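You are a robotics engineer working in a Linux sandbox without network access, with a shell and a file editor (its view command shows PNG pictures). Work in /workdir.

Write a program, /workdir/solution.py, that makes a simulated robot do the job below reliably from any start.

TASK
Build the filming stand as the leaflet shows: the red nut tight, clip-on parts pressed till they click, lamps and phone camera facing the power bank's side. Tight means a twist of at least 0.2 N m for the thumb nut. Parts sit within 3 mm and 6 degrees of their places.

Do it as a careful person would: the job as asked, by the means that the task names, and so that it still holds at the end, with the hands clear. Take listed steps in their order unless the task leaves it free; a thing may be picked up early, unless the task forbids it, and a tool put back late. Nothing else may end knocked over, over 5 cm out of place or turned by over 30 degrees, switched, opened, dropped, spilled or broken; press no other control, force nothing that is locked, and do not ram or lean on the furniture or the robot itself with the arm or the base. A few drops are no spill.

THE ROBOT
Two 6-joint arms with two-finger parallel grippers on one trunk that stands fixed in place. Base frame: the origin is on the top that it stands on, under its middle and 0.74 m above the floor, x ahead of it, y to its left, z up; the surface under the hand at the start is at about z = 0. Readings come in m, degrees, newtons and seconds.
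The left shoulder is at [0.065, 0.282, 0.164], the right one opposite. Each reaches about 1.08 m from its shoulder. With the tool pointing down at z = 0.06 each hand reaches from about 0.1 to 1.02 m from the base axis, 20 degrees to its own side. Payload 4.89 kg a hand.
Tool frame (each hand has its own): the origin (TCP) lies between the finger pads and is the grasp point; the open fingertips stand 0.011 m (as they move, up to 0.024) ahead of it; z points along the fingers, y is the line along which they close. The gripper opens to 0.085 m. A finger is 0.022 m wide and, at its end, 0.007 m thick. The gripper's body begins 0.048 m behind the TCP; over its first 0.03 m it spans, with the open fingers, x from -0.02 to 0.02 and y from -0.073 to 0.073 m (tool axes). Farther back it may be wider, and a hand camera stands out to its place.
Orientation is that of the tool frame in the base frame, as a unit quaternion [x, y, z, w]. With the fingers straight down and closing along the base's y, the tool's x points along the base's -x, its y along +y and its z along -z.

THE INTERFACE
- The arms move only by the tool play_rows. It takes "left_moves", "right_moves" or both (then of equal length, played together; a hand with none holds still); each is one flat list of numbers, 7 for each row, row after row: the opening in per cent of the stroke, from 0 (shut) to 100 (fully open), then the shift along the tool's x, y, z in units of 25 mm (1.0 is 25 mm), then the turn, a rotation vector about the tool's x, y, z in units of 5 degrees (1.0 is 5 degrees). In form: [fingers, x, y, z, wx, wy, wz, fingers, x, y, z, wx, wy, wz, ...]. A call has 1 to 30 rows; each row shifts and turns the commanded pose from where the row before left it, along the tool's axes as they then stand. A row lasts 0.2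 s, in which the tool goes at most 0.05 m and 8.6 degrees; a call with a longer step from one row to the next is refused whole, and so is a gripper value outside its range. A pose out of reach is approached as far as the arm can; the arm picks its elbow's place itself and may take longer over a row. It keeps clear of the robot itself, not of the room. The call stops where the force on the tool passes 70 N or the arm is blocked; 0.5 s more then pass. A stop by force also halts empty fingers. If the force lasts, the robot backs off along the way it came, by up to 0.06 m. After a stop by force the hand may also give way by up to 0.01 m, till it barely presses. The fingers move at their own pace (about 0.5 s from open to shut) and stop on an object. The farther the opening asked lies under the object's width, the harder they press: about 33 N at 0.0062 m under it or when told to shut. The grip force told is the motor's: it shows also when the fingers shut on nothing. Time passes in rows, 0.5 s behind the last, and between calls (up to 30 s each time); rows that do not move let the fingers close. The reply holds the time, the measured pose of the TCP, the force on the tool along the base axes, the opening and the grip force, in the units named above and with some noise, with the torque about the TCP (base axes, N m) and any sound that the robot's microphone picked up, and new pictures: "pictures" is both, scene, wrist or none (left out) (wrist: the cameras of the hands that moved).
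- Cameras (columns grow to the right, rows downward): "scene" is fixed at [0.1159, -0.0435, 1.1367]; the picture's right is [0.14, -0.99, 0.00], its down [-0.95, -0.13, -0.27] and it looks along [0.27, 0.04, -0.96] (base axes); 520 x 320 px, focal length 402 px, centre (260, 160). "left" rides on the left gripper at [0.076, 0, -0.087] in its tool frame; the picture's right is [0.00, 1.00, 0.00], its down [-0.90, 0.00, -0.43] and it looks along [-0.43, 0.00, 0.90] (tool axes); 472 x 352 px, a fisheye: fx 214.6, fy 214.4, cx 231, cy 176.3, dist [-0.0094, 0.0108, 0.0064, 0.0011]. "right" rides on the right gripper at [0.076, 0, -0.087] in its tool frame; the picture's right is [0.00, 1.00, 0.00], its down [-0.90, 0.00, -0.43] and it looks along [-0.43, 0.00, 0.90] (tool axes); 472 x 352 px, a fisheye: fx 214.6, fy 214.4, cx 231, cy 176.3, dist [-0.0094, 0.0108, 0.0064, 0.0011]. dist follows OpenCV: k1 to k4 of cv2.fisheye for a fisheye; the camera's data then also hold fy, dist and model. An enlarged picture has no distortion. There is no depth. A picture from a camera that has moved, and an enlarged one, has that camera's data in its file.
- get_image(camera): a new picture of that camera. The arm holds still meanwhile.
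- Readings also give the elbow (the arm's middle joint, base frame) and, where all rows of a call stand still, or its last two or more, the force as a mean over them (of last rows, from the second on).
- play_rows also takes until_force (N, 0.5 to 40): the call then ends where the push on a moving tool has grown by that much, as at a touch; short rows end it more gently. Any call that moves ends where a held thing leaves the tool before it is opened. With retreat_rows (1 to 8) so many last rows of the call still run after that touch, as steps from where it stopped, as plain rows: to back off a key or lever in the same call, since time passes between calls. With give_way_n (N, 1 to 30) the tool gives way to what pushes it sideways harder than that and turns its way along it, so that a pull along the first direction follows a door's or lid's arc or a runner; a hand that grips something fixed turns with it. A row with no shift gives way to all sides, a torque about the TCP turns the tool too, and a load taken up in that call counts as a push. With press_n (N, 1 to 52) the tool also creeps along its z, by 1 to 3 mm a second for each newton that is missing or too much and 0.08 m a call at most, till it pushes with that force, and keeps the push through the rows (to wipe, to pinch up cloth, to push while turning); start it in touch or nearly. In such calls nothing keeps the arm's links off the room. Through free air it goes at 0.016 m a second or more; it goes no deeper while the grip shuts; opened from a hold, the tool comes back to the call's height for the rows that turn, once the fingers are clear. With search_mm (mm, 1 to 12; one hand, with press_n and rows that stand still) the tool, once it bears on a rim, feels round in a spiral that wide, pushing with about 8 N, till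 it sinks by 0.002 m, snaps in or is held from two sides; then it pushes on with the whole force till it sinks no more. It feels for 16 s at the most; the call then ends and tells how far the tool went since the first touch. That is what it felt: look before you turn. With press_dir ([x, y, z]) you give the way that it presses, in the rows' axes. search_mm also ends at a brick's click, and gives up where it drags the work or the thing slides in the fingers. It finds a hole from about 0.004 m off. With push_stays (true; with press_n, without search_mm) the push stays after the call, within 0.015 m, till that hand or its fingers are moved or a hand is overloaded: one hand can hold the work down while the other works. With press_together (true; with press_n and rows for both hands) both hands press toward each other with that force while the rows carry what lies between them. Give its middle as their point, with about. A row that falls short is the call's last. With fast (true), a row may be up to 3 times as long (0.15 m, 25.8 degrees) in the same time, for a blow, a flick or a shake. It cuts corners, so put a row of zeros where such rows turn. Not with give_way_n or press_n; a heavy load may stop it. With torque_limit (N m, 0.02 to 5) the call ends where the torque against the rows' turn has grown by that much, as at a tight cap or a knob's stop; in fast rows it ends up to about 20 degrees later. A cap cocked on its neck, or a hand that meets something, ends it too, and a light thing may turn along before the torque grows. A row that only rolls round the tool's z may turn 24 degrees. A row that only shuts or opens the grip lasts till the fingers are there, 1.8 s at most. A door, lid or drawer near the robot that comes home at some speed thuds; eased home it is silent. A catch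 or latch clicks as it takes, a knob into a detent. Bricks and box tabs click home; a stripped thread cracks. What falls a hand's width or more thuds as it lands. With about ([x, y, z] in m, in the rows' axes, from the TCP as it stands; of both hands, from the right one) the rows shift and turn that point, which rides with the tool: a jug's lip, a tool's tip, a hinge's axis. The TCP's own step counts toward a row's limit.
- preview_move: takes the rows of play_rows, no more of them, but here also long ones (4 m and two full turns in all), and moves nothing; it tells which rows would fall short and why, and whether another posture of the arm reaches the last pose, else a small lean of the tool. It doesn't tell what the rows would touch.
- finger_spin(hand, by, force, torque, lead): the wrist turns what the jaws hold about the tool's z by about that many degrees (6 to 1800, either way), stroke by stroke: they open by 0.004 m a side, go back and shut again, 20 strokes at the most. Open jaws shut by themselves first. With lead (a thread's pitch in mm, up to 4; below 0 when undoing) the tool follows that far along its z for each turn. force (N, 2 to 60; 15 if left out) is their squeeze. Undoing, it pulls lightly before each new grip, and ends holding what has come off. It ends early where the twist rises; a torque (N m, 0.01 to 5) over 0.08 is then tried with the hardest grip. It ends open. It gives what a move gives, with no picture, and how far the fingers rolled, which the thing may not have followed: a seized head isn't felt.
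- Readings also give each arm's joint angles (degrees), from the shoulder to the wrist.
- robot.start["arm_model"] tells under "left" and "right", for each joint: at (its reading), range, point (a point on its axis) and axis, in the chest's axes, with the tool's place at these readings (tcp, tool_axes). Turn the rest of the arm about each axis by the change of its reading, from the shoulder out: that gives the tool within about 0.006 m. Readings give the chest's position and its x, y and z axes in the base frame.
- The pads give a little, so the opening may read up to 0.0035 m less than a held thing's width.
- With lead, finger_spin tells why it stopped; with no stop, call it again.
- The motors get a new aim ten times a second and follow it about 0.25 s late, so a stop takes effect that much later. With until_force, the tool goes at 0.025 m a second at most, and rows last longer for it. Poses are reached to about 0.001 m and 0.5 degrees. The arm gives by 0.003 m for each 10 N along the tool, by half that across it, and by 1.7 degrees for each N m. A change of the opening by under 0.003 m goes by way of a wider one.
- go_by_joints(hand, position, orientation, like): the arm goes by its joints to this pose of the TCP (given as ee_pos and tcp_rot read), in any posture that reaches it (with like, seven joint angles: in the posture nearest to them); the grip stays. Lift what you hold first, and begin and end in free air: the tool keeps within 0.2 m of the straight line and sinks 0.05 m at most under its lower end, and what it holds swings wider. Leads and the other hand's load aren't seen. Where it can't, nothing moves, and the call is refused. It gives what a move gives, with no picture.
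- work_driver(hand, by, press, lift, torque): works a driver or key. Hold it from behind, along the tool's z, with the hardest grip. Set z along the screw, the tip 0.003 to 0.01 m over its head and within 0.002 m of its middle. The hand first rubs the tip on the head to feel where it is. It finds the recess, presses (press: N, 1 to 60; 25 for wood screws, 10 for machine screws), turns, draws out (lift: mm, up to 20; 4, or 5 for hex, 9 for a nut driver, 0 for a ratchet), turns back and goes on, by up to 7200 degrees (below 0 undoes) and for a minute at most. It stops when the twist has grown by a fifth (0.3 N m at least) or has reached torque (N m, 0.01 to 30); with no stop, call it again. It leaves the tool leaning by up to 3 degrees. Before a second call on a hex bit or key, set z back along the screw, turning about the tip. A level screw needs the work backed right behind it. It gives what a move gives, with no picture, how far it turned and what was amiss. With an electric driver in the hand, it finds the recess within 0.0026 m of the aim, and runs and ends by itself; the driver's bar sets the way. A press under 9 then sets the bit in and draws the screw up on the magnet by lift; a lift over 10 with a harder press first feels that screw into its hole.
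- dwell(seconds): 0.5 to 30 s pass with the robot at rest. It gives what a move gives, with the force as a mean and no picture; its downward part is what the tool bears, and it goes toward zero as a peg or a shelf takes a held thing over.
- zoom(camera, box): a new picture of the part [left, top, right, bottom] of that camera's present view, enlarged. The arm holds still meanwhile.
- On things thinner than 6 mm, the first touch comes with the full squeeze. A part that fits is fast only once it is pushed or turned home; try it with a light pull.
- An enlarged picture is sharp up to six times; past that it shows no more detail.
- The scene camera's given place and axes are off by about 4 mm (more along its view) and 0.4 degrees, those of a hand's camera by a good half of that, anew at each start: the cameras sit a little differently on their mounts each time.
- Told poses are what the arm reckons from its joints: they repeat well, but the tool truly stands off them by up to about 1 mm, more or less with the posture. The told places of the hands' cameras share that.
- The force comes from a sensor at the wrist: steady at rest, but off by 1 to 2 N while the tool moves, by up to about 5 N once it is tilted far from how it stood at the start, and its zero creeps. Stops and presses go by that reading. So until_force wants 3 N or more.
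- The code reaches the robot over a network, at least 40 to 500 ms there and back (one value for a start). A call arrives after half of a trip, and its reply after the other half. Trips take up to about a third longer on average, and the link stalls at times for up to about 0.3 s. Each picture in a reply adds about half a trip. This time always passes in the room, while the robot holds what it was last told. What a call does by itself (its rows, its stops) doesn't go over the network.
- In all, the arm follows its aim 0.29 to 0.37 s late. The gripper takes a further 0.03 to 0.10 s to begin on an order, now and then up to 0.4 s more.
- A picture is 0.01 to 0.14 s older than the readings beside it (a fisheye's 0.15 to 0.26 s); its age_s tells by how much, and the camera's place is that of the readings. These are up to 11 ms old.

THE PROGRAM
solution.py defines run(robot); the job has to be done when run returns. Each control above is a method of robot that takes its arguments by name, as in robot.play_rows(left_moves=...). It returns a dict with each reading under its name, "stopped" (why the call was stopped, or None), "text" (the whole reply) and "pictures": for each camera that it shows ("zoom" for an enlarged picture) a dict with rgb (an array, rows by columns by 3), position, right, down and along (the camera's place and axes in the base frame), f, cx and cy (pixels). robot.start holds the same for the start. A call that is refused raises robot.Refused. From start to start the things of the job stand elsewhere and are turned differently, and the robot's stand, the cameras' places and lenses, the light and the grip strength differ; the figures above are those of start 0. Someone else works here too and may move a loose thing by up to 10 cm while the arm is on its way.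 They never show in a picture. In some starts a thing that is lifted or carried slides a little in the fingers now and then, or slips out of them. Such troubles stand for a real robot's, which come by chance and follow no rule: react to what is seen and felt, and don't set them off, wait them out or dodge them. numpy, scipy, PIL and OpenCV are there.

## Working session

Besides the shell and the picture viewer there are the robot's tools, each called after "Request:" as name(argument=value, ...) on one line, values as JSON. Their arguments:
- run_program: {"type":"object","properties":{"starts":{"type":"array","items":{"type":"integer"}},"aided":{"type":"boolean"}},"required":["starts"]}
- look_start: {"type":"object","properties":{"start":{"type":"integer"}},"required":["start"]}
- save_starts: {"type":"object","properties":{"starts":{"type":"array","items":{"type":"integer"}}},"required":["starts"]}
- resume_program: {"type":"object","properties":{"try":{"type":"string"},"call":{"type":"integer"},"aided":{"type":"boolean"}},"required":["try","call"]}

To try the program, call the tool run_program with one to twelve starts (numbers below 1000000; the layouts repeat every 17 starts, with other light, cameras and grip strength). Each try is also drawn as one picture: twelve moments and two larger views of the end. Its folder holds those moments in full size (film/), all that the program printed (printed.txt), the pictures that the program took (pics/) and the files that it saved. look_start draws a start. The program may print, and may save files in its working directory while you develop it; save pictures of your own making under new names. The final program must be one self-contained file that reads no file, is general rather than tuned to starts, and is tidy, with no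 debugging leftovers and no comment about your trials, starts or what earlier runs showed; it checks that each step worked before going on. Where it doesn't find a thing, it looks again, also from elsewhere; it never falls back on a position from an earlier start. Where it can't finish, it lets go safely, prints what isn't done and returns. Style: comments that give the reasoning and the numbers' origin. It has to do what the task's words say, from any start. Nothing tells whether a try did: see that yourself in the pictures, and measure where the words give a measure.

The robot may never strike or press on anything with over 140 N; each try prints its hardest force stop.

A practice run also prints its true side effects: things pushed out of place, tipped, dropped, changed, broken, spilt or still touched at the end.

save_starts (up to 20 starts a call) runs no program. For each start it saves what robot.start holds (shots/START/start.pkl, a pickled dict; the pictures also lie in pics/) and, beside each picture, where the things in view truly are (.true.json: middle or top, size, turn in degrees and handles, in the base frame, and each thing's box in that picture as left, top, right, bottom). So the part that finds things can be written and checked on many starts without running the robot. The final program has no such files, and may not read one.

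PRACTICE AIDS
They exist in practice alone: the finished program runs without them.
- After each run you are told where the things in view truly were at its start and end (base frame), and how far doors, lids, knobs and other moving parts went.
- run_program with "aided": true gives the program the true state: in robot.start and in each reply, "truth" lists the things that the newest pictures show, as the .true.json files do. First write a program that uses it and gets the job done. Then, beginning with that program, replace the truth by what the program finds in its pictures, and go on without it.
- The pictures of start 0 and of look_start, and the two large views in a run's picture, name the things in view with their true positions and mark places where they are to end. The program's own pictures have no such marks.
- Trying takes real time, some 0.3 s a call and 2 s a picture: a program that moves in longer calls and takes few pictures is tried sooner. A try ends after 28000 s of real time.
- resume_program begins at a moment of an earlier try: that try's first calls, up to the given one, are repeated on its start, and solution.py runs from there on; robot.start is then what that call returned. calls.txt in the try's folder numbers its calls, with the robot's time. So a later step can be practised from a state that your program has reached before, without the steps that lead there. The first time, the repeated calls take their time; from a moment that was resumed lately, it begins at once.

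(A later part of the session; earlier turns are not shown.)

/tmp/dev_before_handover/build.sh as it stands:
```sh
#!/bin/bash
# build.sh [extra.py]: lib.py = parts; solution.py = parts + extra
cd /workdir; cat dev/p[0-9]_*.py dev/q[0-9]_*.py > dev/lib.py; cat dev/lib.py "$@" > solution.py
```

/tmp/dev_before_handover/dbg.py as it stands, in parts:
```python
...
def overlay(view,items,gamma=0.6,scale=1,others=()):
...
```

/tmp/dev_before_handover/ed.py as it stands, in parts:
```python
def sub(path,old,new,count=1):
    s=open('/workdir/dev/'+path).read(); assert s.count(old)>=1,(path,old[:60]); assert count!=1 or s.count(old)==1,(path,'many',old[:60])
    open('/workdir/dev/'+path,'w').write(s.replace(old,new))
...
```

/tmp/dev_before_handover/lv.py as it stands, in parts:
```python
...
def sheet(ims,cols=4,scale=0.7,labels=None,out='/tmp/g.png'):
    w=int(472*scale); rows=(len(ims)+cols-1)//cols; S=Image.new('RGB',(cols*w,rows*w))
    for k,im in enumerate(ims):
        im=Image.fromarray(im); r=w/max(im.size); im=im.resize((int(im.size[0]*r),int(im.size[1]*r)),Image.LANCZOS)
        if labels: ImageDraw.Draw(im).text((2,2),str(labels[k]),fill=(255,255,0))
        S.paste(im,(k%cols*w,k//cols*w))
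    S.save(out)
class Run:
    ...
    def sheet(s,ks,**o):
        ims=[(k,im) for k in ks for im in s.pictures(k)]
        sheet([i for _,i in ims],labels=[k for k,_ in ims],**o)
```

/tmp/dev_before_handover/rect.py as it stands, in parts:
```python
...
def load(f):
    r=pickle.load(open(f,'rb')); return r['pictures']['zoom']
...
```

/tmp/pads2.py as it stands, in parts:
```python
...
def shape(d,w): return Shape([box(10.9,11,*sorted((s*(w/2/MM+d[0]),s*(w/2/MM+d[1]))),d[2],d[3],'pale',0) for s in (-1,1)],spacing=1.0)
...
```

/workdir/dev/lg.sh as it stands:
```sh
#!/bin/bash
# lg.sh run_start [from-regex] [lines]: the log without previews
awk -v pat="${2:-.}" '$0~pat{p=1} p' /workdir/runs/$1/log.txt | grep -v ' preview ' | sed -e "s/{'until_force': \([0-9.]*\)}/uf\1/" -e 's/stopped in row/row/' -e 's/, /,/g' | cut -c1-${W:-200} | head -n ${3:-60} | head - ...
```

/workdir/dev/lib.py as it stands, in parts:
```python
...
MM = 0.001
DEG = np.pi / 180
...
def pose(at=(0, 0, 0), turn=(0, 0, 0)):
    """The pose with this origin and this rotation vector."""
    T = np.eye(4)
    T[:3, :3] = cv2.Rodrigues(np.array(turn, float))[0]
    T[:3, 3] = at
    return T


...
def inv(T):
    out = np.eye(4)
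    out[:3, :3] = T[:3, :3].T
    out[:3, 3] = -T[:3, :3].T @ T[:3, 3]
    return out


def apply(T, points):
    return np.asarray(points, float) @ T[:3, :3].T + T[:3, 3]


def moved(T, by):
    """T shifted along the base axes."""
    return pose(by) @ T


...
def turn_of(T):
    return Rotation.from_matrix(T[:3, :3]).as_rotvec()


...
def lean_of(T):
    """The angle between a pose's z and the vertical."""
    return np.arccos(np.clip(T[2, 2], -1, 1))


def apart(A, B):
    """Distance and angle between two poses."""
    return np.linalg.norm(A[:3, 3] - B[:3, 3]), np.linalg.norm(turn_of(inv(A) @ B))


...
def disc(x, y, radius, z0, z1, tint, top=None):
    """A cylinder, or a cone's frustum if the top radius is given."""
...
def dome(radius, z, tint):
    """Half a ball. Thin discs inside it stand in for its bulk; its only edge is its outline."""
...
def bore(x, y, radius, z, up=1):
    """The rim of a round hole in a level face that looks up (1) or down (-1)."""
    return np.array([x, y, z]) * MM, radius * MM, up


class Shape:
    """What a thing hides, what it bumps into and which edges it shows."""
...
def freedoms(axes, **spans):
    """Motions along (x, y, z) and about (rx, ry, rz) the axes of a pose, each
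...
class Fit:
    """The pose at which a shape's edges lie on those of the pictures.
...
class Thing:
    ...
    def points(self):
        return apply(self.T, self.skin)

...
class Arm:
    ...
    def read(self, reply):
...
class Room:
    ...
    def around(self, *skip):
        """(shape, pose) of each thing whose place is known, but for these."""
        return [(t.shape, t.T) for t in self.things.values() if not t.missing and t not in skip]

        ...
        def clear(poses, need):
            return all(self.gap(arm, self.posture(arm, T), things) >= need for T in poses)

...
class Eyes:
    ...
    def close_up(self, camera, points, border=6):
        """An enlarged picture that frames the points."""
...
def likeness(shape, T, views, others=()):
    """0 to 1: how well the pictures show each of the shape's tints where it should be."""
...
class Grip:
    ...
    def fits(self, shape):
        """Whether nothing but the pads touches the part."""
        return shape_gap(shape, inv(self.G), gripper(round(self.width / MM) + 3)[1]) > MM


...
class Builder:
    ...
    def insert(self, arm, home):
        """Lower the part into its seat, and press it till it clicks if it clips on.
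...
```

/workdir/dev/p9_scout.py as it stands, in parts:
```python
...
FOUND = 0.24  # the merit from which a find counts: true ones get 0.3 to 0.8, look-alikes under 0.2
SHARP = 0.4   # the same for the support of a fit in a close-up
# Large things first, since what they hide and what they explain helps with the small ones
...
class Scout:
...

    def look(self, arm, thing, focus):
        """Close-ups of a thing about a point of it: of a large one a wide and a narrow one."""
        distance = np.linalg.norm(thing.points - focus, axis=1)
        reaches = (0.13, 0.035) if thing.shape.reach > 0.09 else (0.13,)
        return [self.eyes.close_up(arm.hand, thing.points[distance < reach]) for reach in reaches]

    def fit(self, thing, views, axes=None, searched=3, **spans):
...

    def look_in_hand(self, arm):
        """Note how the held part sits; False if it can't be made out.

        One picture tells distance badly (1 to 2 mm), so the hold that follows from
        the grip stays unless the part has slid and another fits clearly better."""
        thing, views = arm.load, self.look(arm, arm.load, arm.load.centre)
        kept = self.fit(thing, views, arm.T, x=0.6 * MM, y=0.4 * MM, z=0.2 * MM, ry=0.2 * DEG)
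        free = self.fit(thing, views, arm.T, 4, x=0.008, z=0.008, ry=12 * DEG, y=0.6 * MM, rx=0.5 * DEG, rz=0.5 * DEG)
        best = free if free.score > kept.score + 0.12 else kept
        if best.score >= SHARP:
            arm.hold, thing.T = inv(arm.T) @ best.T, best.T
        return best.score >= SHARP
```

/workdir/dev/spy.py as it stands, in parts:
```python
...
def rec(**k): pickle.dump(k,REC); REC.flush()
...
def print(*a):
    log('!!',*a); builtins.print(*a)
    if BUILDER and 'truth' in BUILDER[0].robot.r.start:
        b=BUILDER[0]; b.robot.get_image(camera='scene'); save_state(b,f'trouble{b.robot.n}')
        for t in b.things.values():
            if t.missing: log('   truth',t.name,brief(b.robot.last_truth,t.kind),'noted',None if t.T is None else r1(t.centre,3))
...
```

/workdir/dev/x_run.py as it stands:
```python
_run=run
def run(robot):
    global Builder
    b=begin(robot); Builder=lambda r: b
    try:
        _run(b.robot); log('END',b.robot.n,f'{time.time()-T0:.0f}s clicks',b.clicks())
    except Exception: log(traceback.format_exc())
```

```bash
cd /workdir; export OMP_NUM_THREADS=1 OPENBLAS_NUM_THREADS=1; cat > dev/slides.py <<'E'
import sys,glob; sys.path.insert(0,'/workdir/dev')
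from lv import *
TRUE={'power bank':'power bank','cross bar':'bar','purple phone':'phone','blue filter':'blue filter','orange filter':'orange filter','square column':'column','thumb nut':'nut','phone cradle':'cradle','video lamp':'lamp','microphone':'microphone','foam windshield':'windshield'}
def true_centre(v,th,T):
    c=apply(T,th.shape.centre); ts=[t for t in v['truth'] if TRUE.get(t['name'])==th.kind]
    if not ts: return None
    t=min(ts,key=lambda t:np.linalg.norm(np.array(t['centre'])-c)); return t
if __name__=='__main__':
  n=0
  for d in sorted(sum([glob.glob(f'/workdir/runs/{p}_start*') for p in sys.argv[1:]],[])):
    try: R=Run(d)
    except Exception as e: continue
    seen=set()
    for r in R.fits:
        if r['axes'] is None or r['views'][0] in seen: continue
        seen.add(r['views'][0]); v=R.views[r['views'][0]]; th=R.room.things[r['name']]; t=true_centre(v,th,r['before'])
        if t is None: continue
        n+=1; e=r['axes'][:3,:3].T@(np.array(t['centre'])-apply(r['before'],th.shape.centre))/MM
        if np.linalg.norm(e)>2.5 or abs((t.get('tilt') or 0)-lean_of(r['before'])/DEG)>2.5: print(d[-11:],r['k'],r['name'],np.round(e,1),'tilt',t.get('tilt'),'noted',round(lean_of(r['before'])/DEG),'tool tilt',round(np.arccos(-r['axes'][2,2].clip(-1,1))/DEG))
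  print(n)
E
timeout 500 python3 dev/slides.py 022 024 025 027 2>&1 | head -c 5000
```

```text
022_start11 11 bar [-2.2 -0.3  2.1] tilt 1 noted 0 tool tilt 0
022_start11 50 windshield [-2.8 -0.5  3.4] tilt 2 noted 1 tool tilt 6
022_start11 53 windshield [-2.7 -0.6  3. ] tilt 1 noted 0 tool tilt 6
022_start11 56 windshield [-2.9  0.1  3.5] tilt 3 noted 1 tool tilt 10
022_start11 59 windshield [-3.1  0.6  3.1] tilt 2 noted 1 tool tilt 10
022_start11 62 windshield [-3.6 -0.1  3.9] tilt 2 noted 1 tool tilt 13
022_start12 80 cradle [1.8 1.9 0.3] tilt 1 noted 0 tool tilt 30
/022_start2 34 left lamp [0.5 0.2 4. ] tilt 1 noted 1 tool tilt 0
/022_start2 53 windshield [-2.  -0.5  3.4] tilt 3 noted 3 tool tilt 3
/022_start2 56 windshield [-1.5  0.2  3.2] tilt 3 noted 3 tool tilt 4
/022_start2 59 windshield [-2.1  0.4  3.2] tilt 3 noted 3 tool tilt 6
/022_start2 62 windshield [-2.3  0.3  4.3] tilt 4 noted 4 tool tilt 10
/022_start2 65 windshield [-2.5  0.1  4.4] tilt 3 noted 4 tool tilt 10
/022_start2 68 windshield [-2.1 -0.1  4.6] tilt 5 noted 4 tool tilt 13
/022_start2 71 windshield [-2.6  0.3  4.2] tilt 4 noted 3 tool tilt 13
/022_start2 74 windshield [-2.8  0.5  4.3] tilt 3 noted 3 tool tilt 13
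/022_start2 77 windshield [-2.2  0.5  4.2] tilt 3 noted 4 tool tilt 13
/022_start2 80 windshield [-2.8  0.2  4.4] tilt 3 noted 4 tool tilt 13
/022_start2 83 windshield [-2.6  0.6  4.1] tilt 4 noted 3 tool tilt 17
/022_start2 86 windshield [-2.8 -0.   3.6] tilt 5 noted 4 tool tilt 16
/022_start2 89 windshield [-2.3  0.5  4.6] tilt 4 noted 3 tool tilt 17
/022_start2 92 windshield [-2.1 -0.3  3.9] tilt 5 noted 4 tool tilt 17
/022_start4 44 windshield [ 2.1  0.9 -2.8] tilt 0 noted 1 tool tilt 1
/022_start4 50 windshield [-1.3 -0.1  2.8] tilt 1 noted 1 tool tilt 10
/022_start4 53 windshield [-2.2  0.   3.2] tilt 1 noted 1 tool tilt 13
/022_start4 104 orange filter [ 0.1  0.4 -1.9] tilt 4 noted 1 tool tilt 1
/022_start4 108 orange filter [-0.1  0.4 -2.5] tilt 3 noted 1 tool tilt 1
/022_start5 42 right lamp [-0.8  1.  -2.4] tilt 0 noted 1 tool tilt 1
/022_start5 53 windshield [ 1.4  0.4 -2.2] tilt 1 noted 0 tool tilt 0
/022_start5 56 windshield [-2.2  0.7  2.6] tilt 1 noted 1 tool tilt 6
/022_start5 59 windshield [-2.5  0.5  2.6] tilt 1 noted 0 tool tilt 10
/022_start5 62 windshield [-2.   0.7  2.2] tilt 0 noted 0 tool tilt 14
/022_start5 65 windshield [-1.1 -0.   2.3] tilt 1 noted 0 tool tilt 16
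/022_start8 47 windshield [-2.6  0.6  3.2] tilt 3 noted 2 tool tilt 9
/022_start8 50 windshield [-3.1  0.2  4.4] tilt 3 noted 4 tool tilt 9
/022_start8 53 windshield [-3.8  0.5  3.7] tilt 3 noted 4 tool tilt 9
/022_start8 56 windshield [-3.4  1.1  4.2] tilt 3 noted 4 tool tilt 9
/022_start8 59 windshield [-2.8  0.6  3.7] tilt 6 noted 1 tool tilt 12
/022_start8 62 windshield [-3.7  0.7  3.3] tilt 6 noted 1 tool tilt 13
/022_start8 65 windshield [-3.8  0.6  3.6] tilt 7 noted 2 tool tilt 13
/022_start8 68 windshield [-3.2  0.5  3.7] tilt 6 noted 2 tool tilt 13
/022_start8 71 windshield [-3.3  0.3  4.1] tilt 6 noted 1 tool tilt 13
/022_start8 74 windshield [-3.8  0.6  3.9] tilt 7 noted 2 tool tilt 13
/022_start8 77 windshield [-3.2  1.1  3.9] tilt 6 noted 1 tool tilt 13
/022_start8 80 windshield [-3.5  0.4  3.9] tilt 6 noted 1 tool tilt 13
/022_start8 83 windshield [-3.5  1.3  3.9] tilt 6 noted 1 tool tilt 13
/022_start8 86 windshield [-2.5  0.6  3.7] tilt 6 noted 1 tool tilt 13
/022_start8 89 windshield [-3.6  0.9  4. ] tilt 6 noted 1 tool tilt 13
/022_start8 92 windshield [-2.7  0.8  3.6] tilt 6 noted 2 tool tilt 13
/022_start8 95 windshield [-3.1  1.   3.7] tilt 6 noted 1 tool tilt 12
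/022_start8 98 windshield [-3.5  0.7  3.7] tilt 7 noted 2 tool tilt 13
/022_start8 101 windshield [-3.4  0.4  3.3] tilt 6 noted 1 tool tilt 13
/022_start8 104 windshield [-3.   0.7  3.4] tilt 6 noted 2 tool tilt 13
/022_start8 107 windshield [-3.2  0.9  3.6] tilt 6 noted 1 tool tilt 13
/022_start8 110 windshield [-3.4  0.8  3.8] tilt 6 noted 1 tool tilt 13
/022_start8 113 windshield [-3.7  0.4  4.2] tilt 7 noted 2 tool tilt 13
/022_start8 116 windshield [-3.3  1.   3.5] tilt 7 noted 2 tool tilt 13
024_start51 32 left lamp [ 0.5 -0.1  3.6] tilt 0 noted 0 tool tilt 0
024_start51 49 blue filter [ 0.8 -0.1  2.4] tilt 0 noted 1 tool tilt 1
024_start51 55 orange filter [ 0.7 -0.5  5.9] tilt 0 noted 0 tool tilt 0
024_start52 53 blue filter [ 0.5 -0.   3.7] tilt 0 noted 0 tool tilt 0
024_start52 59 orange filter [ 0.3 -0.1  3.3] tilt 0 noted 0 tool tilt 0
024_start54 22 cradle [-0.8 -0.2  3.1] tilt 1 noted 1 tool tilt 30
024_start54 37 right lamp [ 0.3 -0.2  3.3] tilt 1 noted 0 tool tilt 0
024_start56 1 power bank [-0.4  0.1  5.1] tilt 0 noted 0 tool tilt 0
024_start57 62 phone [-0.3  0.1  6.8] tilt 0 noted 0 tool tilt 0
024_start59 15 bar [-0.5 -0.4  2.6] tilt 0 noted 0 tool tilt 0
024_start59 36 left lamp [-0.7 -0.1  6.8] tilt 2 noted 1 tool tilt 1
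025_start65 4 power bank [-0.8  0.9  4.4] tilt 0 noted 0 tool tilt 0
025_start69 1 power bank [0.1 0.2 5.7] tilt 0 noted 0 tool tilt 0
025_start71 24 nut [-1.3  0.2  2.3] tilt 1 noted 2 tool tilt 2
025_start71 27 n
```

```bash
cd /workdir; export OMP_NUM_THREADS=1 OPENBLAS_NUM_THREADS=1
cat dev/ed.py; cat > /tmp/e1.py <<'E'
import sys; sys.path.insert(0,'/workdir/dev')
from ed import *
sub('p9_scout.py','''    def look(self, arm, thing, focus):
        """Close-ups of a thing about a point of it: of a large one a wide and a narrow one."""
        distance = np.linalg.norm(thing.points - focus, axis=1)
        reaches = (0.13, 0.035) if thing.shape.reach > 0.09 else (0.13,)
        return [self.eyes.close_up(arm.hand, thing.points[distance < reach]) for reach in reaches]
''','''    def look(self, arm, thing, focus, shift=0.0):
        """Close-ups of a thing about a point of it, with room for a shift: of a large one a wide and a narrow one."""
        distance = np.linalg.norm(thing.points - focus, axis=1)
        parts = [thing.points[distance < reach] for reach in ((0.13, 0.035) if thing.shape.reach > 0.09 else (0.13,))]
        return [self.eyes.close_up(arm.hand, np.vstack([points, points + shift])) for points in parts]
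''')
s=open('/workdir/dev/p9_scout.py').read()
s=s[:s.index('    def look_in_hand(self, arm):')]+'''    def look_in_hand(self, arm):
        """Note how the held part sits; False if it can't be made out.

        One picture tells distance badly (1 to 2 mm). So the part is taken to have slid only as its weight
        pulls it, by up to the pads' length, unless a hold that is off sideways or turned fits clearly better."""
        thing, others = arm.load, self.room.around(arm.load)
        axes = arm.T @ pose(turn=(0, np.arctan2(-arm.T[2, 0], 0.05 - arm.T[2, 2]), 0))
        down, pivot = axes[:3, 2], arm.T[:3, 3]
        views = self.look(arm, thing, thing.centre, 0.015 * down)

        def tried(T, searched, **spans):
            fit = Fit(thing.shape, T, views, freedoms(moved(axes, apply(T, thing.shape.centre) - pivot), **spans), others, searched)
            return fit.score * likeness(thing.shape, fit.T, views) * min(1, fit.seen / 0.25), fit.T

        def best(fits):
            return max(fits, key=lambda found: found[0])

        slid = best(tried(moved(thing.T, slide * down), 1, z=0.003, x=0.5 * MM, y=0.4 * MM, ry=0.3 * DEG) for slide in np.arange(0, 0.036, 0.005))
        turns = (0,) if slid[0] > SHARP else (0, 20, -20, 45, -45)
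        starts = [pose(pivot, turn * DEG * axes[:3, 1]) @ pose(-pivot) @ T for turn in turns for T in (slid[1], thing.T)[:len(turns)]]
        free = best(tried(T, 4, x=0.008, z=0.008, ry=12 * DEG, y=0.6 * MM, rx=0.5 * DEG, rz=0.5 * DEG) for T in starts)
        merit, T = best([slid, (free[0] - 0.15, free[1])])
        if merit >= HELD:
            arm.hold, thing.T = inv(arm.T) @ T, T
        return merit >= HELD


'''
s=s.replace('SHARP = 0.4 ','HELD = 0.3\nSHARP = 0.4 ')
open('/workdir/dev/p9_scout.py','w').write(s)
E
cp -r dev /tmp/dev_027; python3 /tmp/e1.py; dev/build.sh dev/truth.py dev/spy.py dev/x_run.py
cat > dev/held.py <<'E'
"""held.py runs...: the in-hand estimator on recorded views, against the truth"""
import sys,glob,time; sys.path.insert(0,'/workdir/dev')
from slides import *
dice=np.random.default_rng(0)
for d in sorted(sum([glob.glob(f'/workdir/runs/{p}') for p in sys.argv[1:]],[])):
    try: R=Run(d)
    except Exception as e: continue
    seen=set(); count=collections.Counter()
    for r in R.fits:
        if r['axes'] is None or r['views'][0] in seen: continue
        seen.add(r['views'][0]); count[r['name']]+=1
        if count[r['name']]>2: continue
        th,views=R.load(r); t=true_centre(R.views[r['views'][0]],th,r['before'])
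        if t is None: continue
        arm=R.room.arms[views[0].camera]; R.scout.look=lambda *a: views
        if apart(arm.T,r['axes'])[0]>0.002: continue
        out=[]
        F=L.Fit; rec=[]
        for up in (0,dice.uniform(3,22)):
            down=arm.T@pose(turn=(0,np.arctan2(-arm.T[2,0],0.05-arm.T[2,2]),0))
            th.T=moved(r['before'],-up*MM*down[:3,2]); arm.load=th; arm.hold=inv(arm.T)@th.T; t0=time.time()
            ms=[]; lk=L.likeness
            def l2(*a,**k): v=lk(*a,**k); ms.append((v,a[1])); return v
            L.likeness=l2
            def F2(*a,**k): f=F(*a,**k); rec.append(f); return f
            L.Fit=F2; rec.clear()
            ok=R.scout.look_in_hand(arm); L.likeness=lk; L.Fit=F; arm.load=None
            k=[i for i,f in enumerate(rec) if f.T is th.T]
            m=[f.score*v[0]*min(1,f.seen/.25) for f,v in zip(rec,ms)]
            rival=max([m[i] for i,f in enumerate(rec) if apart(f.T,th.T)[0]>0.004],default=0)
            e=arm.T[:3,:3].T@(th.centre-np.array(t['centre']))/MM
            out.append(f"up{up:2.0f} {'ok' if ok else 'NO'} k{k} s{rec[k[0]].score if k else 0:.2f} m{m[k[0]] if k else max(m):.2f}/{rival:.2f} e{np.round(e,1).tolist()} {time.time()-t0:.1f}s"+(' ***' if np.linalg.norm(e)>2.2 or not ok else ''))
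        print(d[-7:],r['k'],r['name'],' | '.join(out),flush=True)
    R.cache.clear()
E
(timeout 550 python3 dev/held.py '027_start7[2468]' '024_start5[19]' > /tmp/h0.txt 2>&1 &  timeout 550 python3 dev/held.py '027_start77' '027_start80' '024_start5[2467]' > /tmp/h1.txt 2>&1; wait); cat /tmp/h0.txt /tmp/h1.txt | wc -l; grep -h '\*\*\*\|Error' /tmp/h0.txt /tmp/h1.txt | cut -c1-200 | head -40;  head -n 14 /tmp/h0.txt | cut -c1-200
```

```text
def sub(path,old,new,count=1):
    s=open('/workdir/dev/'+path).read(); assert s.count(old)>=1,(path,old[:60]); assert count!=1 or s.count(old)==1,(path,'many',old[:60])
    open('/workdir/dev/'+path,'w').write(s.replace(old,new))
def cut(path,start,end,new=''):
    s=open('/workdir/dev/'+path).read(); a=s.index(start); b=len(s) if end is None else s.index(end,a)
    open('/workdir/dev/'+path,'w').write(s[:a]+new+s[b:])
118
start51 1 power bank up 0 NO k[] s0.00 m0.24/0.17 e[0.5, -0.1, -0.1] 1.0s *** | up15 NO k[] s0.00 m0.24/0.24 e[0.5, -0.1, -15.2] 0.7s ***
start51 32 left lamp up 0 NO k[] s0.00 m0.15/0.15 e[-0.5, 0.1, -3.6] 1.0s *** | up15 NO k[] s0.00 m0.15/0.15 e[-0.5, 0.1, -18.1] 0.8s ***
start51 37 right lamp up 0 NO k[] s0.00 m0.09/0.09 e[-0.5, 0.6, 0.3] 1.1s *** | up17 NO k[] s0.00 m0.07/0.07 e[-0.4, 0.6, -16.6] 0.9s ***
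start51 42 windshield up 0 NO k[] s0.00 m0.01/0.01 e[0.1, 0.2, -0.5] 0.8s *** | up13 NO k[] s0.00 m0.02/0.02 e[0.1, 0.2, -13.9] 0.6s ***
start51 49 blue filter up 0 ok k[1] s0.90 m0.83/0.81 e[-0.8, 0.1, 2.3] 0.3s *** | up21 ok k[5] s0.91 m0.83/0.81 e[-0.8, 0.1, 1.9] 0.2s
start51 55 orange filter up 0 ok k[1] s0.91 m0.71/0.58 e[-0.7, 0.5, -1.2] 0.3s | up19 ok k[4] s0.85 m0.76/0.65 e[-0.7, 0.5, -4.4] 0.2s ***
start51 61 phone up 0 ok k[1] s0.79 m0.70/0.38 e[0.3, 0.5, 3.8] 0.5s *** | up 3 ok k[1] s0.78 m0.68/0.52 e[0.4, 0.5, 2.3] 0.3s ***
start59 46 windshield up 0 ok k[8] s0.94 m0.64/0.25 e[1.0, 0.0, -3.2] 0.4s *** | up 5 ok k[8] s0.94 m0.64/0.26 e[1.1, 0.0, -3.2] 0.2s ***
start72 1 power bank up 0 NO k[] s0.00 m0.16/0.11 e[-0.4, 0.3, 0.4] 0.9s *** | up10 NO k[] s0.00 m0.16/0.16 e[-0.4, 0.3, -9.9] 0.8s ***
start74 1 power bank up 0 NO k[] s0.00 m0.15/0.09 e[-0.3, -0.1, -0.5] 0.9s *** | up22 NO k[] s0.00 m0.15/0.15 e[-0.3, -0.1, -22.4] 0.7s ***
start74 32 left lamp up 0 NO k[] s0.00 m0.22/0.14 e[0.4, -0.8, -1.3] 0.9s *** | up 6 NO k[] s0.00 m0.22/0.22 e[0.4, -0.8, -6.8] 0.9s ***
start74 47 windshield up 0 NO k[] s0.00 m0.30/0.30 e[-0.6, -0.5, -0.7] 0.8s *** | up 9 NO k[] s0.00 m0.31/0.29 e[-0.6, -0.5, -9.6] 0.6s ***
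start74 53 blue filter up 0 ok k[0] s0.92 m0.84/0.82 e[-0.8, 0.0, -0.7] 0.3s | up12 ok k[2] s0.91 m0.83/0.81 e[-0.7, 0.0, -2.7] 0.2s ***
start74 65 phone up 0 ok k[1] s0.83 m0.71/0.71 e[-0.6, 0.2, 4.2] 0.5s *** | up21 ok k[5] s0.83 m0.71/0.70 e[-0.6, 0.2, 3.8] 0.3s ***
start76 7 column up 0 ok k[17] s0.71 m0.53/0.39 e[-32.6, -0.2, -15.7] 1.1s *** | up14 ok k[16] s0.71 m0.53/0.44 e[-32.6, -0.2, -15.8] 1.0s ***
start76 43 windshield up 0 NO k[] s0.00 m0.01/0.01 e[-0.0, -0.3, -0.5] 0.8s *** | up15 NO k[] s0.00 m0.02/0.02 e[0.0, -0.3, -15.3] 0.6s ***
start52 1 power bank up 0 NO k[] s0.00 m0.11/0.04 e[-0.6, 0.1, -2.3] 1.1s *** | up15 NO k[] s0.00 m0.11/0.11 e[-0.6, 0.1, -17.5] 0.7s ***
start52 37 left lamp up 0 NO k[] s0.00 m0.30/0.19 e[-1.0, 0.0, 0.1] 1.0s *** | up17 NO k[] s0.00 m0.30/0.30 e[-1.0, 0.0, -16.7] 0.8s ***
start52 47 windshield up 0 NO k[] s0.00 m0.03/0.03 e[-0.2, -0.4, 0.5] 0.7s *** | up21 NO k[] s0.00 m0.02/0.02 e[-0.1, -0.4, -20.3] 0.5s ***
start52 53 blue filter up 0 ok k[1] s0.93 m0.77/0.74 e[-0.4, 0.1, 1.1] 0.3s | up19 ok k[5] s0.91 m0.74/0.72 e[-0.5, 0.1, 2.4] 0.2s ***
start52 59 orange filter up 0 ok k[4] s0.90 m0.88/0.88 e[-0.2, 0.1, 16.6] 0.3s *** | up 3 ok k[1] s0.90 m0.88/0.88 e[-0.2, 0.1, -0.8] 0.2s
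start52 65 phone up 0 ok k[1] s0.79 m0.65/0.63 e[-0.1, -0.2, 5.3] 0.4s *** | up19 ok k[5] s0.79 m0.65/0.63 e[-0.1, -0.2, 5.7] 0.3s ***
start54 32 left lamp up 0 NO k[] s0.00 m0.01/0.01 e[-1.0, 0.3, -0.3] 0.9s *** | up11 NO k[] s0.00 m0.01/0.01 e[-1.0, 0.3, -11.4] 0.8s ***
start54 42 windshield up 0 NO k[] s0.00 m0.01/0.01 e[-0.8, -0.6, -0.1] 0.7s *** | up 5 NO k[] s0.00 m0.01/0.01 e[0.5, -0.6, -5.3] 0.6s ***
start54 60 phone up 0 ok k[1] s0.88 m0.75/0.64 e[-0.3, -0.5, 3.8] 0.4s *** | up15 ok k[3] s0.87 m0.75/0.68 e[-0.3, -0.6, 1.7] 0.3s
start57 1 power bank up 0 NO k[] s0.00 m0.09/0.06 e[0.7, 0.1, -0.6] 0.8s *** | up22 NO k[] s0.00 m0.09/0.09 e[0.8, 0.1, -22.5] 0.6s ***
start57 44 windshield up 0 NO k[] s0.00 m0.02/0.02 e[-0.2, -0.3, 0.0] 0.8s *** | up13 NO k[] s0.00 m0.03/0.03 e[-0.2, -0.3, -12.9] 0.6s ***
start57 56 orange filter up 0 ok k[2] s0.89 m0.88/0.81 e[0.6, -0.3, 10.6] 0.3s *** | up12 ok k[4] s0.88 m0.83/0.82 e[0.6, -0.3, 8.4] 0.2s ***
start57 62 phone up 0 ok k[2] s0.89 m0.77/0.58 e[0.1, -0.1, 2.4] 0.5s *** | up20 ok k[6] s0.89 m0.77/0.59 e[0.1, -0.1, 2.4] 0.3s ***
start77 1 power bank up 0 NO k[] s0.00 m0.09/0.07 e[-0.6, 0.4, -0.4] 0.9s *** | up21 NO k[] s0.00 m0.09/0.09 e[-0.7, 0.4, -21.2] 0.7s ***
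start77 32 left lamp up 0 NO k[] s0.00 m0.01/0.00 e[-1.6, -0.3, -0.4] 1.0s *** | up10 NO k[] s0.00 m0.01/0.01 e[-1.7, -0.3, -10.9] 0.9s ***
start77 42 windshield up 0 NO k[] s0.00 m0.00/0.00 e[-0.7, 0.6, -13.0] 0.8s *** | up 7 NO k[] s0.00 m0.00/0.00 e[-0.7, 0.6, -20.3] 0.6s ***
start77 46 windshield up 0 NO k[] s0.00 m0.01/0.01 e[-2.4, 0.6, -17.7] 0.7s *** | up15 NO k[] s0.00 m0.01/0.01 e[-2.8, 0.6, -32.5] 0.6s ***
start80 1 power bank up 0 NO k[] s0.00 m0.26/0.20 e[-0.4, -0.7, 0.2] 0.9s *** | up 5 NO k[] s0.00 m0.26/0.20 e[-0.4, -0.7, -4.4] 0.8s ***
start80 36 left lamp up 0 NO k[] s0.00 m0.17/0.13 e[-0.1, 0.6, 0.3] 1.0s *** | up 6 NO k[] s0.00 m0.17/0.17 e[-0.1, 0.6, -5.5] 0.9s ***
start51 1 power bank up 0 NO k[] s0.00 m0.24/0.17 e[0.5, -0.1, -0.1] 1.0s *** | up15 NO k[] s0.00 m0.24/0.24 e[0.5, -0.1, -15.2] 0.7s ***
start51 6 column up 0 ok k[0] s0.70 m0.52/0.31 e[0.3, -0.2, -1.1] 0.5s | up 8 ok k[2] s0.70 m0.52/0.36 e[0.3, -0.2, -0.9] 0.3s
start51 11 bar up 0 ok k[1] s0.82 m0.58/0.10 e[-0.4, 0.2, 0.6] 1.1s | up 4 ok k[2] s0.81 m0.58/0.10 e[-0.4, 0.2, 0.6] 0.8s
start51 17 nut up 0 ok k[0] s0.80 m0.77/0.29 e[0.1, -0.0, -0.6] 0.4s | up 3 ok k[1] s0.80 m0.77/0.28 e[0.1, 0.0, -0.5] 0.2s
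start51 22 cradle up 0 ok k[0] s0.88 m0.86/0.43 e[0.5, 0.5, -0.7] 0.5s | up18 ok k[4] s0.88 m0.86/0.41 e[0.5, 0.5, -0.7] 0.4s
start51 27 microphone up 0 ok k[0] s0.77 m0.69/0.34 e[0.2, 0.0, -0.8] 0.5s | up20 ok k[3] s0.77 m0.69/0.41 e[0.3, 0.0, -1.0] 0.3s
start51 32 left lamp up 0 NO k[] s0.00 m0.15/0.15 e[-0.5, 0.1, -3.6] 1.0s *** | up15 NO k[] s0.00 m0.15/0.15 e[-0.5, 0.1, -18.1] 0.8s ***
start51 37 right lamp up 0 NO k[] s0.00 m0.09/0.09 e[-0.5, 0.6, 0.3] 1.1s *** | up17 NO k[] s0.00 m0.07/0.07 e[-0.4, 0.6, -16.6] 0.9s ***
start51 42 windshield up 0 NO k[] s0.00 m0.01/0.01 e[0.1, 0.2, -0.5] 0.8s *** | up13 NO k[] s0.00 m0.02/0.02 e[0.1, 0.2, -13.9] 0.6s ***
start51 49 blue filter up 0 ok k[1] s0.90 m0.83/0.81 e[-0.8, 0.1, 2.3] 0.3s *** | up21 ok k[5] s0.91 m0.83/0.81 e[-0.8, 0.1, 1.9] 0.2s
start51 55 orange filter up 0 ok k[1] s0.91 m0.71/0.58 e[-0.7, 0.5, -1.2] 0.3s | up19 ok k[4] s0.85 m0.76/0.65 e[-0.7, 0.5, -4.4] 0.2s ***
start51 61 phone up 0 ok k[1] s0.79 m0.70/0.38 e[0.3, 0.5, 3.8] 0.5s *** | up 3 ok k[1] s0.78 m0.68/0.52 e[0.4, 0.5, 2.3] 0.3s ***
start59 1 power bank up 0 ok k[0] s0.93 m0.42/0.10 e[0.5, -0.1, -1.3] 0.4s | up19 ok k[3] s0.93 m0.42/0.14 e[0.5, -0.2, -1.4] 0.3s
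start59 6 column up 0 ok k[0] s0.72 m0.36/0.50 e[-1.1, -0.6, 0.5] 1.0s | up 4 ok k[1] s0.72 m0.36/0.50 e[-1.1, -0.6, 0.6] 0.9s
```

```bash
cd /workdir; export OMP_NUM_THREADS=1 OPENBLAS_NUM_THREADS=1; python3 - <<'E'
import sys; sys.path.insert(0,'/workdir/dev')
from ed import *
sub('p9_scout.py','return fit.score * likeness(thing.shape, fit.T, views) * min(1, fit.seen / 0.25), fit.T','return (fit.score + fit.support) / 2 * min(1, fit.seen / 0.25), fit.T')
sub('p9_scout.py','HELD = 0.3','HELD = 0.45')
sub('held.py','m=[f.score*v[0]*min(1,f.seen/.25) for f,v in zip(rec,ms)]','m=[(f.score+f.support)/2*min(1,f.seen/.25) for f in rec]')
E
dev/build.sh dev/truth.py dev/spy.py dev/x_run.py
cat > /tmp/hh.sh <<'E'
cd /workdir; export OMP_NUM_THREADS=1 OPENBLAS_NUM_THREADS=1
(timeout 550 python3 dev/held.py '027_start7[2468]' '024_start5[139]' > /tmp/h0.txt 2>&1 &  timeout 550 python3 dev/held.py '027_start77' '027_start80' '024_start5[24678]' > /tmp/h1.txt 2>&1; wait); cat /tmp/h0.txt /tmp/h1.txt | wc -l; grep -h '\*\*\*\|Error' /tmp/h0.txt /tmp/h1.txt | cut -c1-200 | head -40
cat /tmp/h0.txt /tmp/h1.txt | python3 -c "
import sys,re,collections,numpy as np
D=collections.defaultdict(list)
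for l in sys.stdin:
    m=re.match(r'\S+ \d+ (.*?) up',l)
    if m:
        for a,b in re.findall(r' m([\d.]+)/([\d.]+)',l): D[m[1].split()[-1]].append((float(a),float(b)))
for k,v in D.items(): v=np.array(v); print(k,len(v),'merit min/med',v[:,0].min(),np.median(v[:,0]),'rival max',v[:,1].max(),'margin min',round((v[:,0]-v[:,1]).min(),2))
"
E
bash /tmp/hh.sh
```

```text
142
start51 42 windshield up 0 ok k[0] s0.80 m0.78/0.25 e[0.2, 0.3, -2.2] 0.2s *** | up13 ok k[2] s0.81 m0.80/0.24 e[0.3, 0.3, -2.3] 0.2s ***
start51 49 blue filter up 0 ok k[8] s0.93 m0.95/0.49 e[-0.7, 0.2, 0.6] 0.1s | up21 ok k[1] s0.73 m0.63/0.60 e[-0.9, 0.1, -18.0] 0.1s ***
start51 61 phone up 0 ok k[0] s0.76 m0.78/0.46 e[0.4, 0.5, 1.3] 0.2s | up 3 ok k[1] s0.78 m0.79/0.34 e[0.4, 0.5, 2.3] 0.2s ***
start53 42 windshield up 0 ok k[8] s0.92 m0.93/0.38 e[0.8, 0.5, -2.9] 0.2s *** | up 4 ok k[8] s0.92 m0.93/0.39 e[0.9, 0.5, -3.0] 0.2s ***
start59 46 windshield up 0 ok k[8] s0.94 m0.93/0.35 e[1.0, 0.0, -3.2] 0.2s *** | up17 ok k[8] s0.94 m0.93/0.52 e[1.0, 0.0, -3.2] 0.2s ***
start74 27 microphone up 0 ok k[0] s0.86 m0.85/0.41 e[-0.1, -0.8, -2.0] 0.2s | up 9 ok k[1] s0.86 m0.86/0.45 e[0.0, -0.8, -2.2] 0.2s ***
start74 47 windshield up 0 ok k[8] s0.89 m0.86/0.29 e[0.4, -0.5, -4.5] 0.2s *** | up15 ok k[8] s0.90 m0.87/0.28 e[0.5, -0.5, -4.6] 0.2s ***
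start74 65 phone up 0 ok k[2] s0.71 m0.71/0.65 e[-0.6, 0.1, 7.8] 0.2s *** | up18 ok k[8] s0.91 m0.87/0.62 e[-0.1, 0.1, 2.9] 0.2s ***
start76 43 windshield up 0 ok k[8] s0.92 m0.91/0.32 e[0.9, -0.3, -3.3] 0.2s *** | up 4 ok k[8] s0.92 m0.91/0.31 e[0.9, -0.3, -3.3] 0.2s ***
start52 47 windshield up 0 ok k[8] s0.91 m0.90/0.40 e[0.8, -0.5, -2.1] 0.2s *** | up21 ok k[0] s0.80 m0.81/0.61 e[-0.2, -0.5, -21.7] 0.2s ***
start52 53 blue filter up 0 ok k[1] s0.93 m0.90/0.59 e[-0.4, 0.1, 1.1] 0.1s | up19 ok k[8] s0.94 m0.91/0.54 e[-0.9, 0.1, 2.3] 0.1s ***
start52 65 phone up 0 ok k[3] s0.80 m0.77/0.66 e[-0.3, 0.1, 16.2] 0.2s *** | up19 ok k[7] s0.80 m0.76/0.65 e[-0.3, 0.1, 16.6] 0.2s ***
start54 42 windshield up 0 ok k[8] s0.92 m0.92/0.38 e[-0.8, -0.6, -1.3] 0.2s | up 5 ok k[0] s0.78 m0.78/0.38 e[0.1, -0.6, -2.6] 0.2s ***
start54 60 phone up 0 ok k[1] s0.88 m0.82/0.66 e[-0.3, -0.5, 3.8] 0.2s *** | up15 ok k[4] s0.87 m0.82/0.67 e[-0.3, -0.5, 4.0] 0.2s ***
start57 44 windshield up 0 ok k[8] s0.89 m0.86/0.29 e[0.7, -0.3, -3.2] 0.2s *** | up13 ok k[8] s0.89 m0.86/0.21 e[0.9, -0.3, -3.4] 0.2s ***
start58 42 windshield up 0 ok k[8] s0.84 m0.83/0.25 e[1.4, 0.1, -2.4] 0.1s *** | up 7 ok k[8] s0.84 m0.83/0.25 e[1.5, 0.0, -2.5] 0.1s ***
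start58 60 phone up 0 ok k[8] s0.88 m0.83/0.52 e[1.6, -0.1, 4.8] 0.2s *** | up19 ok k[2] s0.72 m0.68/0.82 e[-0.7, 0.3, -8.2] 0.2s ***
start77 42 windshield up 0 ok k[8] s0.94 m0.94/0.35 e[0.0, 0.6, -3.2] 0.2s *** | up 7 ok k[8] s0.94 m0.94/0.59 e[0.0, 0.6, -3.2] 0.2s ***
start77 46 windshield up 0 ok k[3] s0.75 m0.80/0.45 e[-1.9, 0.5, -1.1] 0.2s *** | up 4 ok k[4] s0.75 m0.80/0.49 e[-1.9, 0.5, -1.0] 0.2s
bank 28 merit min/med 0.78 0.86 rival max 0.41 margin min 0.46
column 24 merit min/med 0.61 0.75 rival max 0.62 margin min 0.16
bar 26 merit min/med 0.72 0.83 rival max 0.31 margin min 0.49
nut 26 merit min/med 0.77 0.81 rival max 0.55 margin min 0.26
cradle 26 merit min/med 0.72 0.83 rival max 0.51 margin min 0.31
microphone 26 merit min/med 0.64 0.755 rival max 0.5 margin min 0.24
lamp 52 merit min/med 0.62 0.745 rival max 0.61 margin min 0.19
windshield 22 merit min/med 0.78 0.865 rival max 0.61 margin min 0.2
filter 36 merit min/med 0.63 0.87 rival max 0.68 margin min 0.03
phone 18 merit min/med 0.68 0.785 rival max 0.82 margin min -0.14
```

```bash
cd /workdir; export OMP_NUM_THREADS=1 OPENBLAS_NUM_THREADS=1; timeout 200 python3 - <<'E' | head -c 3000
import sys; sys.path.insert(0,'dev')
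from slides import *
ims=[];lab=[]
for run,ks in (('024_start52',(65,53)),('027_start74',(65,47)),('024_start58',(60,)),('027_start76',(43,))):
    R=Run(run)
    for k in ks:
        r=R.fits[k]; th,views=R.load(r); t=true_centre(R.views[r['views'][0]],th,r['before'])
        T=moved(r['before'],(np.array(t['centre'])-apply(r['before'],th.shape.centre))*(0,0,1))
        ims.append(overlay(views[0],[(th.shape,T)],[])); lab.append(f'{run[-2:]}/{k}')
sheet(ims,3,1.0,lab)
E
sed -n 1,174p dev/p2_shape.py | grep -n "def \|\"\"\"" | head -50
```

```text
5:def box(x0, x1, y0, y1, z0, z1, tint, bevel=0.6):
10:def disc(x, y, radius, z0, z1, tint, top=None):
11:    """A cylinder, or a cone's frustum if the top radius is given."""
19:def dome(radius, z, tint):
20:    """Half a ball. Thin discs inside it stand in for its bulk; its only edge is its outline."""
28:def frame(x, y, outer, inner, z0, z1, tint):
29:    """Four walls round a rectangular hole; the sizes are half widths."""
37:def bore(x, y, radius, z, up=1):
38:    """The rim of a round hole in a level face that looks up (1) or down (-1)."""
43:    """What a thing hides, what it bumps into and which edges it shows."""
45:    def __init__(self, solids, bores=(), spacing=1.5):
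57:    def distance(self, points):
58:        """Signed distance of points (own frame) from the surface."""
66:    def first_hit(self, eye, points, shrink=0.25 * MM):
67:        """For each line from the eye to a point (own frame): the share of it that
68:        lies before the first solid (inf if it meets none), and that solid."""
85:    def hides(self, eye, points, shrink=0.25 * MM):
88:    def _sharp_edges(self):
89:        """Points on the outward edges, each with its two faces' normals and its bevel."""
113:    def _circle(self, radius):
117:    def edges(self, eye):
118:        """The edge points seen from the eye (own frame): places, tangents and
119:        whether each is an outline rather than a crease between two seen faces."""
159:    def skin(self, spacing):
160:        """Points spread over the surface."""
```

View /tmp/g.png

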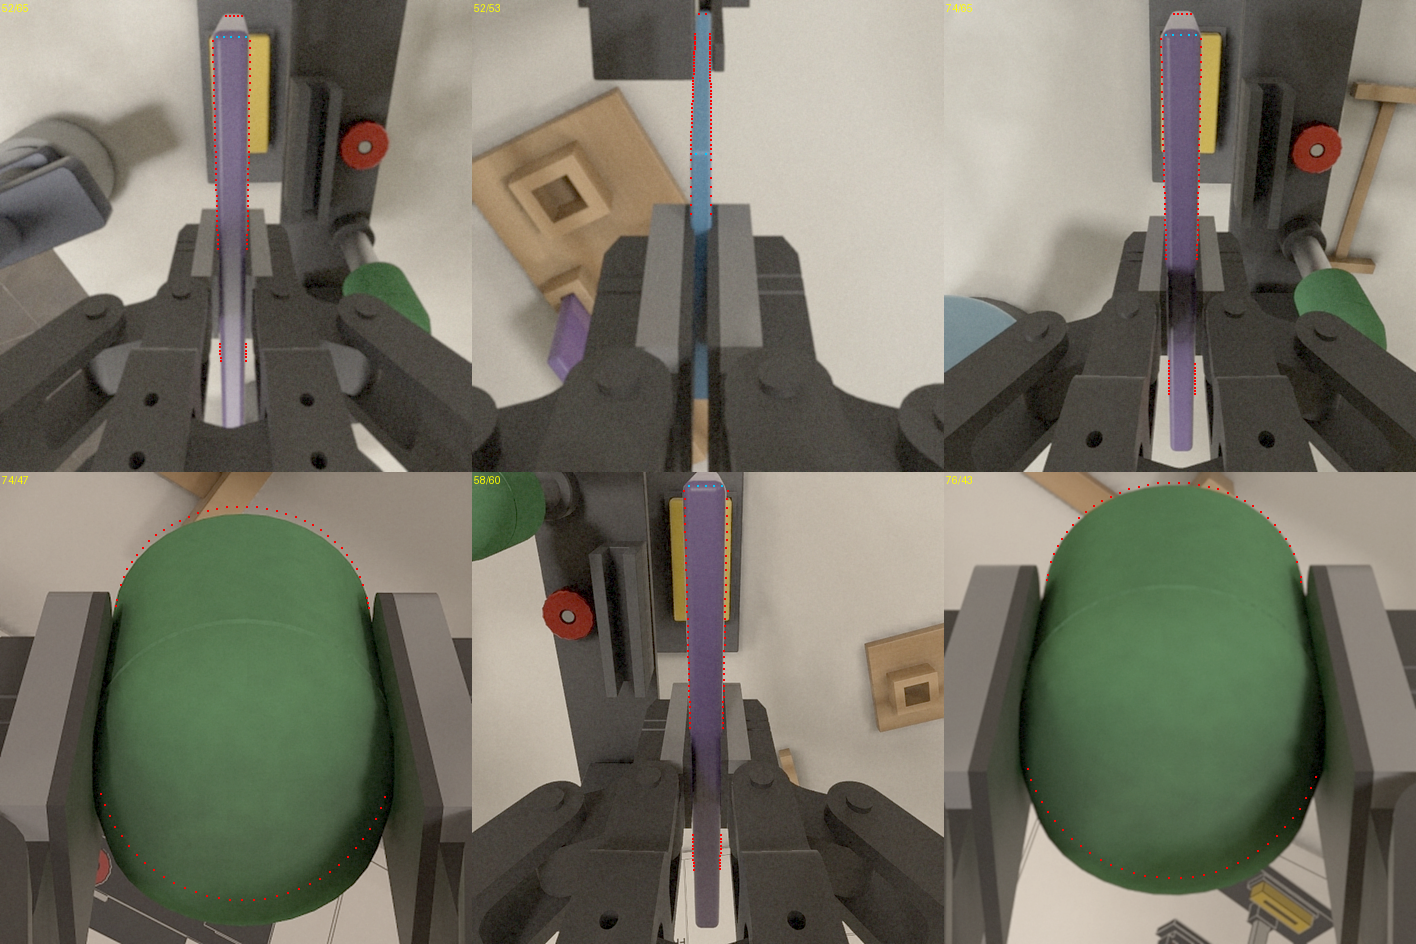

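```bash
cd /workdir; export OMP_NUM_THREADS=1 OPENBLAS_NUM_THREADS=1; timeout 400 python3 - <<'E' | head -c 3000
import sys; sys.path.insert(0,'dev')
from slides import *
S=[];T2=[]
for run in ('024_start51','024_start53','024_start59','027_start74','027_start76','024_start52','024_start54','024_start57','024_start58'):
    R=Run(run)
    r=next(r for r in R.fits if r['name']=='windshield' and r['axes'] is not None); th,views=R.load(r); S.append((r,views))
    r=[r for r in R.fits if r['name']=='windshield' and r['axes'] is None and r['k']<r['k']+1][0]; th,views=R.load(r); T2.append((r,views,R.room.around(th)))
print([t for t in R.views[r['views'][0]]['truth'] if 'wind' in t['name']])
for rc,rd,h in ((16,16,24),(16,16,25),(16,16,26),(16,16,27),(15.8,15.8,26),(16,15.8,26),(16.2,16.2,25),(16.3,16.3,24)):
    sh=Shape([disc(0,0,rc,0,h,'green')]+dome(rd,h,'green'),[bore(0,0,9,0,-1)],1.2); o=[];p=[]
    for r,views in S:
        f=Fit(sh,r['before'],views,freedoms(pose(apply(r['before'],sh.centre),turn_of(r['axes'])),z=.003,x=.002,y=.0005),[],2)
        o.append([f.score,*(r['axes'][:3,:3].T@(f.T[:3,3]-r['before'][:3,3])/MM)])
    for r,views,oth in T2:
        f=Fit(sh,r['after'],views,freedoms(pose(apply(r['after'],sh.centre)),x=.003,y=.003,z=.0005),oth,2); p.append([f.score,*(f.T[:3,3]-r['after'][:3,3])/MM])
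    print(rc,rd,h,np.round(np.mean(o,0),2),np.round(np.std(o,0),2),'table',np.round(np.mean(p,0),2))
E
```

```text
[{'name': 'foam windshield', 'centre': [0.381, -0.157, 0.02], 'size': [0.032, 0.032, 0.04], 'yaw': 148.0, 'tilt': 0, 'foot_top_z': [0.0, 0.04]}]
16 16 24 [ 0.86  1.    0.   -2.86] [0.04 0.22 0.03 0.35] table [ 0.72 -0.01 -0.01  0.09]
16 16 25 [ 0.9   0.46  0.   -1.51] [0.03 0.29 0.03 0.35] table [ 0.86 -0.02 -0.    0.14]
16 16 26 [ 0.9  -0.09  0.   -0.23] [0.04 0.28 0.03 0.4 ] table [ 0.95 -0.06 -0.    0.03]
16 16 27 [ 0.87 -0.61 -0.    1.  ] [0.04 0.28 0.03 0.51] table [ 0.88 -0.15 -0.06 -0.11]
15.8 15.8 26 [ 0.9   0.45 -0.   -0.94] [0.04 0.33 0.03 0.39] table [ 0.83 -0.1  -0.04  0.16]
16 15.8 26 [ 0.78  0.1   0.   -0.67] [0.03 0.31 0.03 0.39] table [ 0.82 -0.02  0.01  0.15]
16.2 16.2 25 [ 0.91 -0.1   0.   -0.77] [0.03 0.27 0.03 0.35] table [0.95 0.05 0.08 0.01]
16.3 16.3 24 [ 0.89  0.23 -0.   -1.82] [0.03 0.2  0.03 0.37] table [0.9  0.12 0.11 0.03]
```

```bash
cd /workdir; grep -h ' heard \[' runs/02[4-7]_*/log.txt | head -5; grep -h -B3 -A6 'no longer' runs/027_start76/log.txt runs/027_start80/log.txt | grep -v preview | cut -c1-220 | head -24; grep -h 'WRONG' runs/027_*/log.txt | cut -c1-160; grep -h twist runs/027_*/log.txt; python3 - <<'E'
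import pickle
f=open('runs/027_start78/rec.pkl','rb'); n=0
while True:
    try: r=pickle.load(f)
    except EOFError: break
    if r['kind']=='preview' and r['short'] and r['n'] in (346,371,400,366): print(r['n'],len(r['rows'])//7,str(r['short'])[:600])
E
```

```text
  look4 power bank: [0.1, 0.1, 0.3] [-0.0, 0.1, 0.2] score 0.96 sup 0.85 seen 0.76 f856
== column call 87 921s clicks 0
  look5 column: [4.6, 3.4, 0.1] [0.0, 0.0, 0.1] score 0.42 sup 0.33 seen 0.74 f1371
!! Trying again: the column is no longer where it was.
   truth column [([0.488, 0.262, 0.074], 106.0, 'tilt', 0, [0.01, 0.138])] noted [0.49, 0.26, 0.064]
  spot column [[0.3, 0.32], [0.67, 0.59]] 3v True [0.488, 0.262, 0.076] yaw -166 lean 0 truth [([0.488, 0.262, 0.074], 106.0, 'tilt', 0, [0.01, 0.138])]
  spot column [[0.27, 0.29], [0.74, 0.58]] 6v True [0.488, 0.262, 0.075] yaw -74 lean 0 truth [([0.488, 0.262, 0.074], 106.0, 'tilt', 0, [0.01, 0.138])]
  look6 column: [-0.0, 0.3, -0.0] [0.0, 0.0, -0.3] score 0.77 sup 0.73 seen 0.74 f1371
  picked column left tilt 0/0 firm #130 w36.0 F[0.6, -0.1, 0.5]
  look7 column held: [-0.2, 0.0, -0.0] [0.0, -0.0, 0.0] score 0.81 sup 0.79 seen 0.77 f853
--
  put down True 184
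== bar call 184 1138s clicks 1
  look13 bar: [0.1, -0.5, 0.3] [-0.8, 0.7, -3.0] score 0.28 sup 0.08 seen 0.80 f1232
!! Trying again: the bar is no longer where it was.
   truth bar [([0.521, -0.058, 0.017], -87.0, 'tilt', 14, [0.0, 0.033])] noted [0.506, -0.032, 0.019]
  spot bar [[1.6, 0.56], [1.5, 0.55]] 3v True [0.521, -0.059, 0.016] yaw -87 lean 15 truth [([0.521, -0.058, 0.017], -87.0, 'tilt', 14, [0.0, 0.033])]
  spot bar [[1.79, 0.57], [1.7, 0.57]] 6v True [0.521, -0.059, 0.016] yaw -87 lean 15 truth [([0.521, -0.058, 0.017], -87.0, 'tilt', 14, [0.0, 0.033])]
  look14 bar: [-0.3, -0.3, 0.3] [0.2, 0.3, 0.1] score 0.74 sup 0.73 seen 0.83 f1248
  picked bar left tilt 0/14 firm #236 w55.9 F[-0.1, 0.1, -0.4]
  look15 bar held: [-0.4, 0.0, -0.1] [-0.0, 0.1, -0.0] score 0.85 sup 0.82 seen 0.46 f828
  spot blue filter [[0.28, 0.3]] 20v True [0.384, 0.402, 0.044] yaw 93 lean 0 *** WRONG 2 mm -5 deg
  spot column [[0.18, 0.24]] 20v True [0.49, 0.26, 0.064] yaw 15 lean 0 *** WRONG 10 mm -1 deg
  spot bar rest [[0.09, 0.21]] 20v False  yaw 0 lean 0 *** WRONG 999 mm 0 deg
  twist 0.28 311
  twist 0.26 313
  twist 0.28 296
  twist 0.28 274
  twist 0.27 373
346 30 row 30 (row 30: the arm would meet the robot's body; short by 0.029 m and 0.0 degrees; no clear posture reaches the last pose from here)
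366 14 row 11, 13, 14 (row 11: the arm would meet the other arm; short by 0.028 m and 4.0 degrees; no clear posture reaches the last pose from here)
371 14 row 13, 14 (row 13: the arm would meet the robot's body; short by 0.025 m and 0.0 degrees; no clear posture reaches the last pose from here)
400 30 row 30 (row 30: the arm would meet the robot's body; short by 0.02 m and 0.0 degrees; no clear posture reaches the last pose from here)
```

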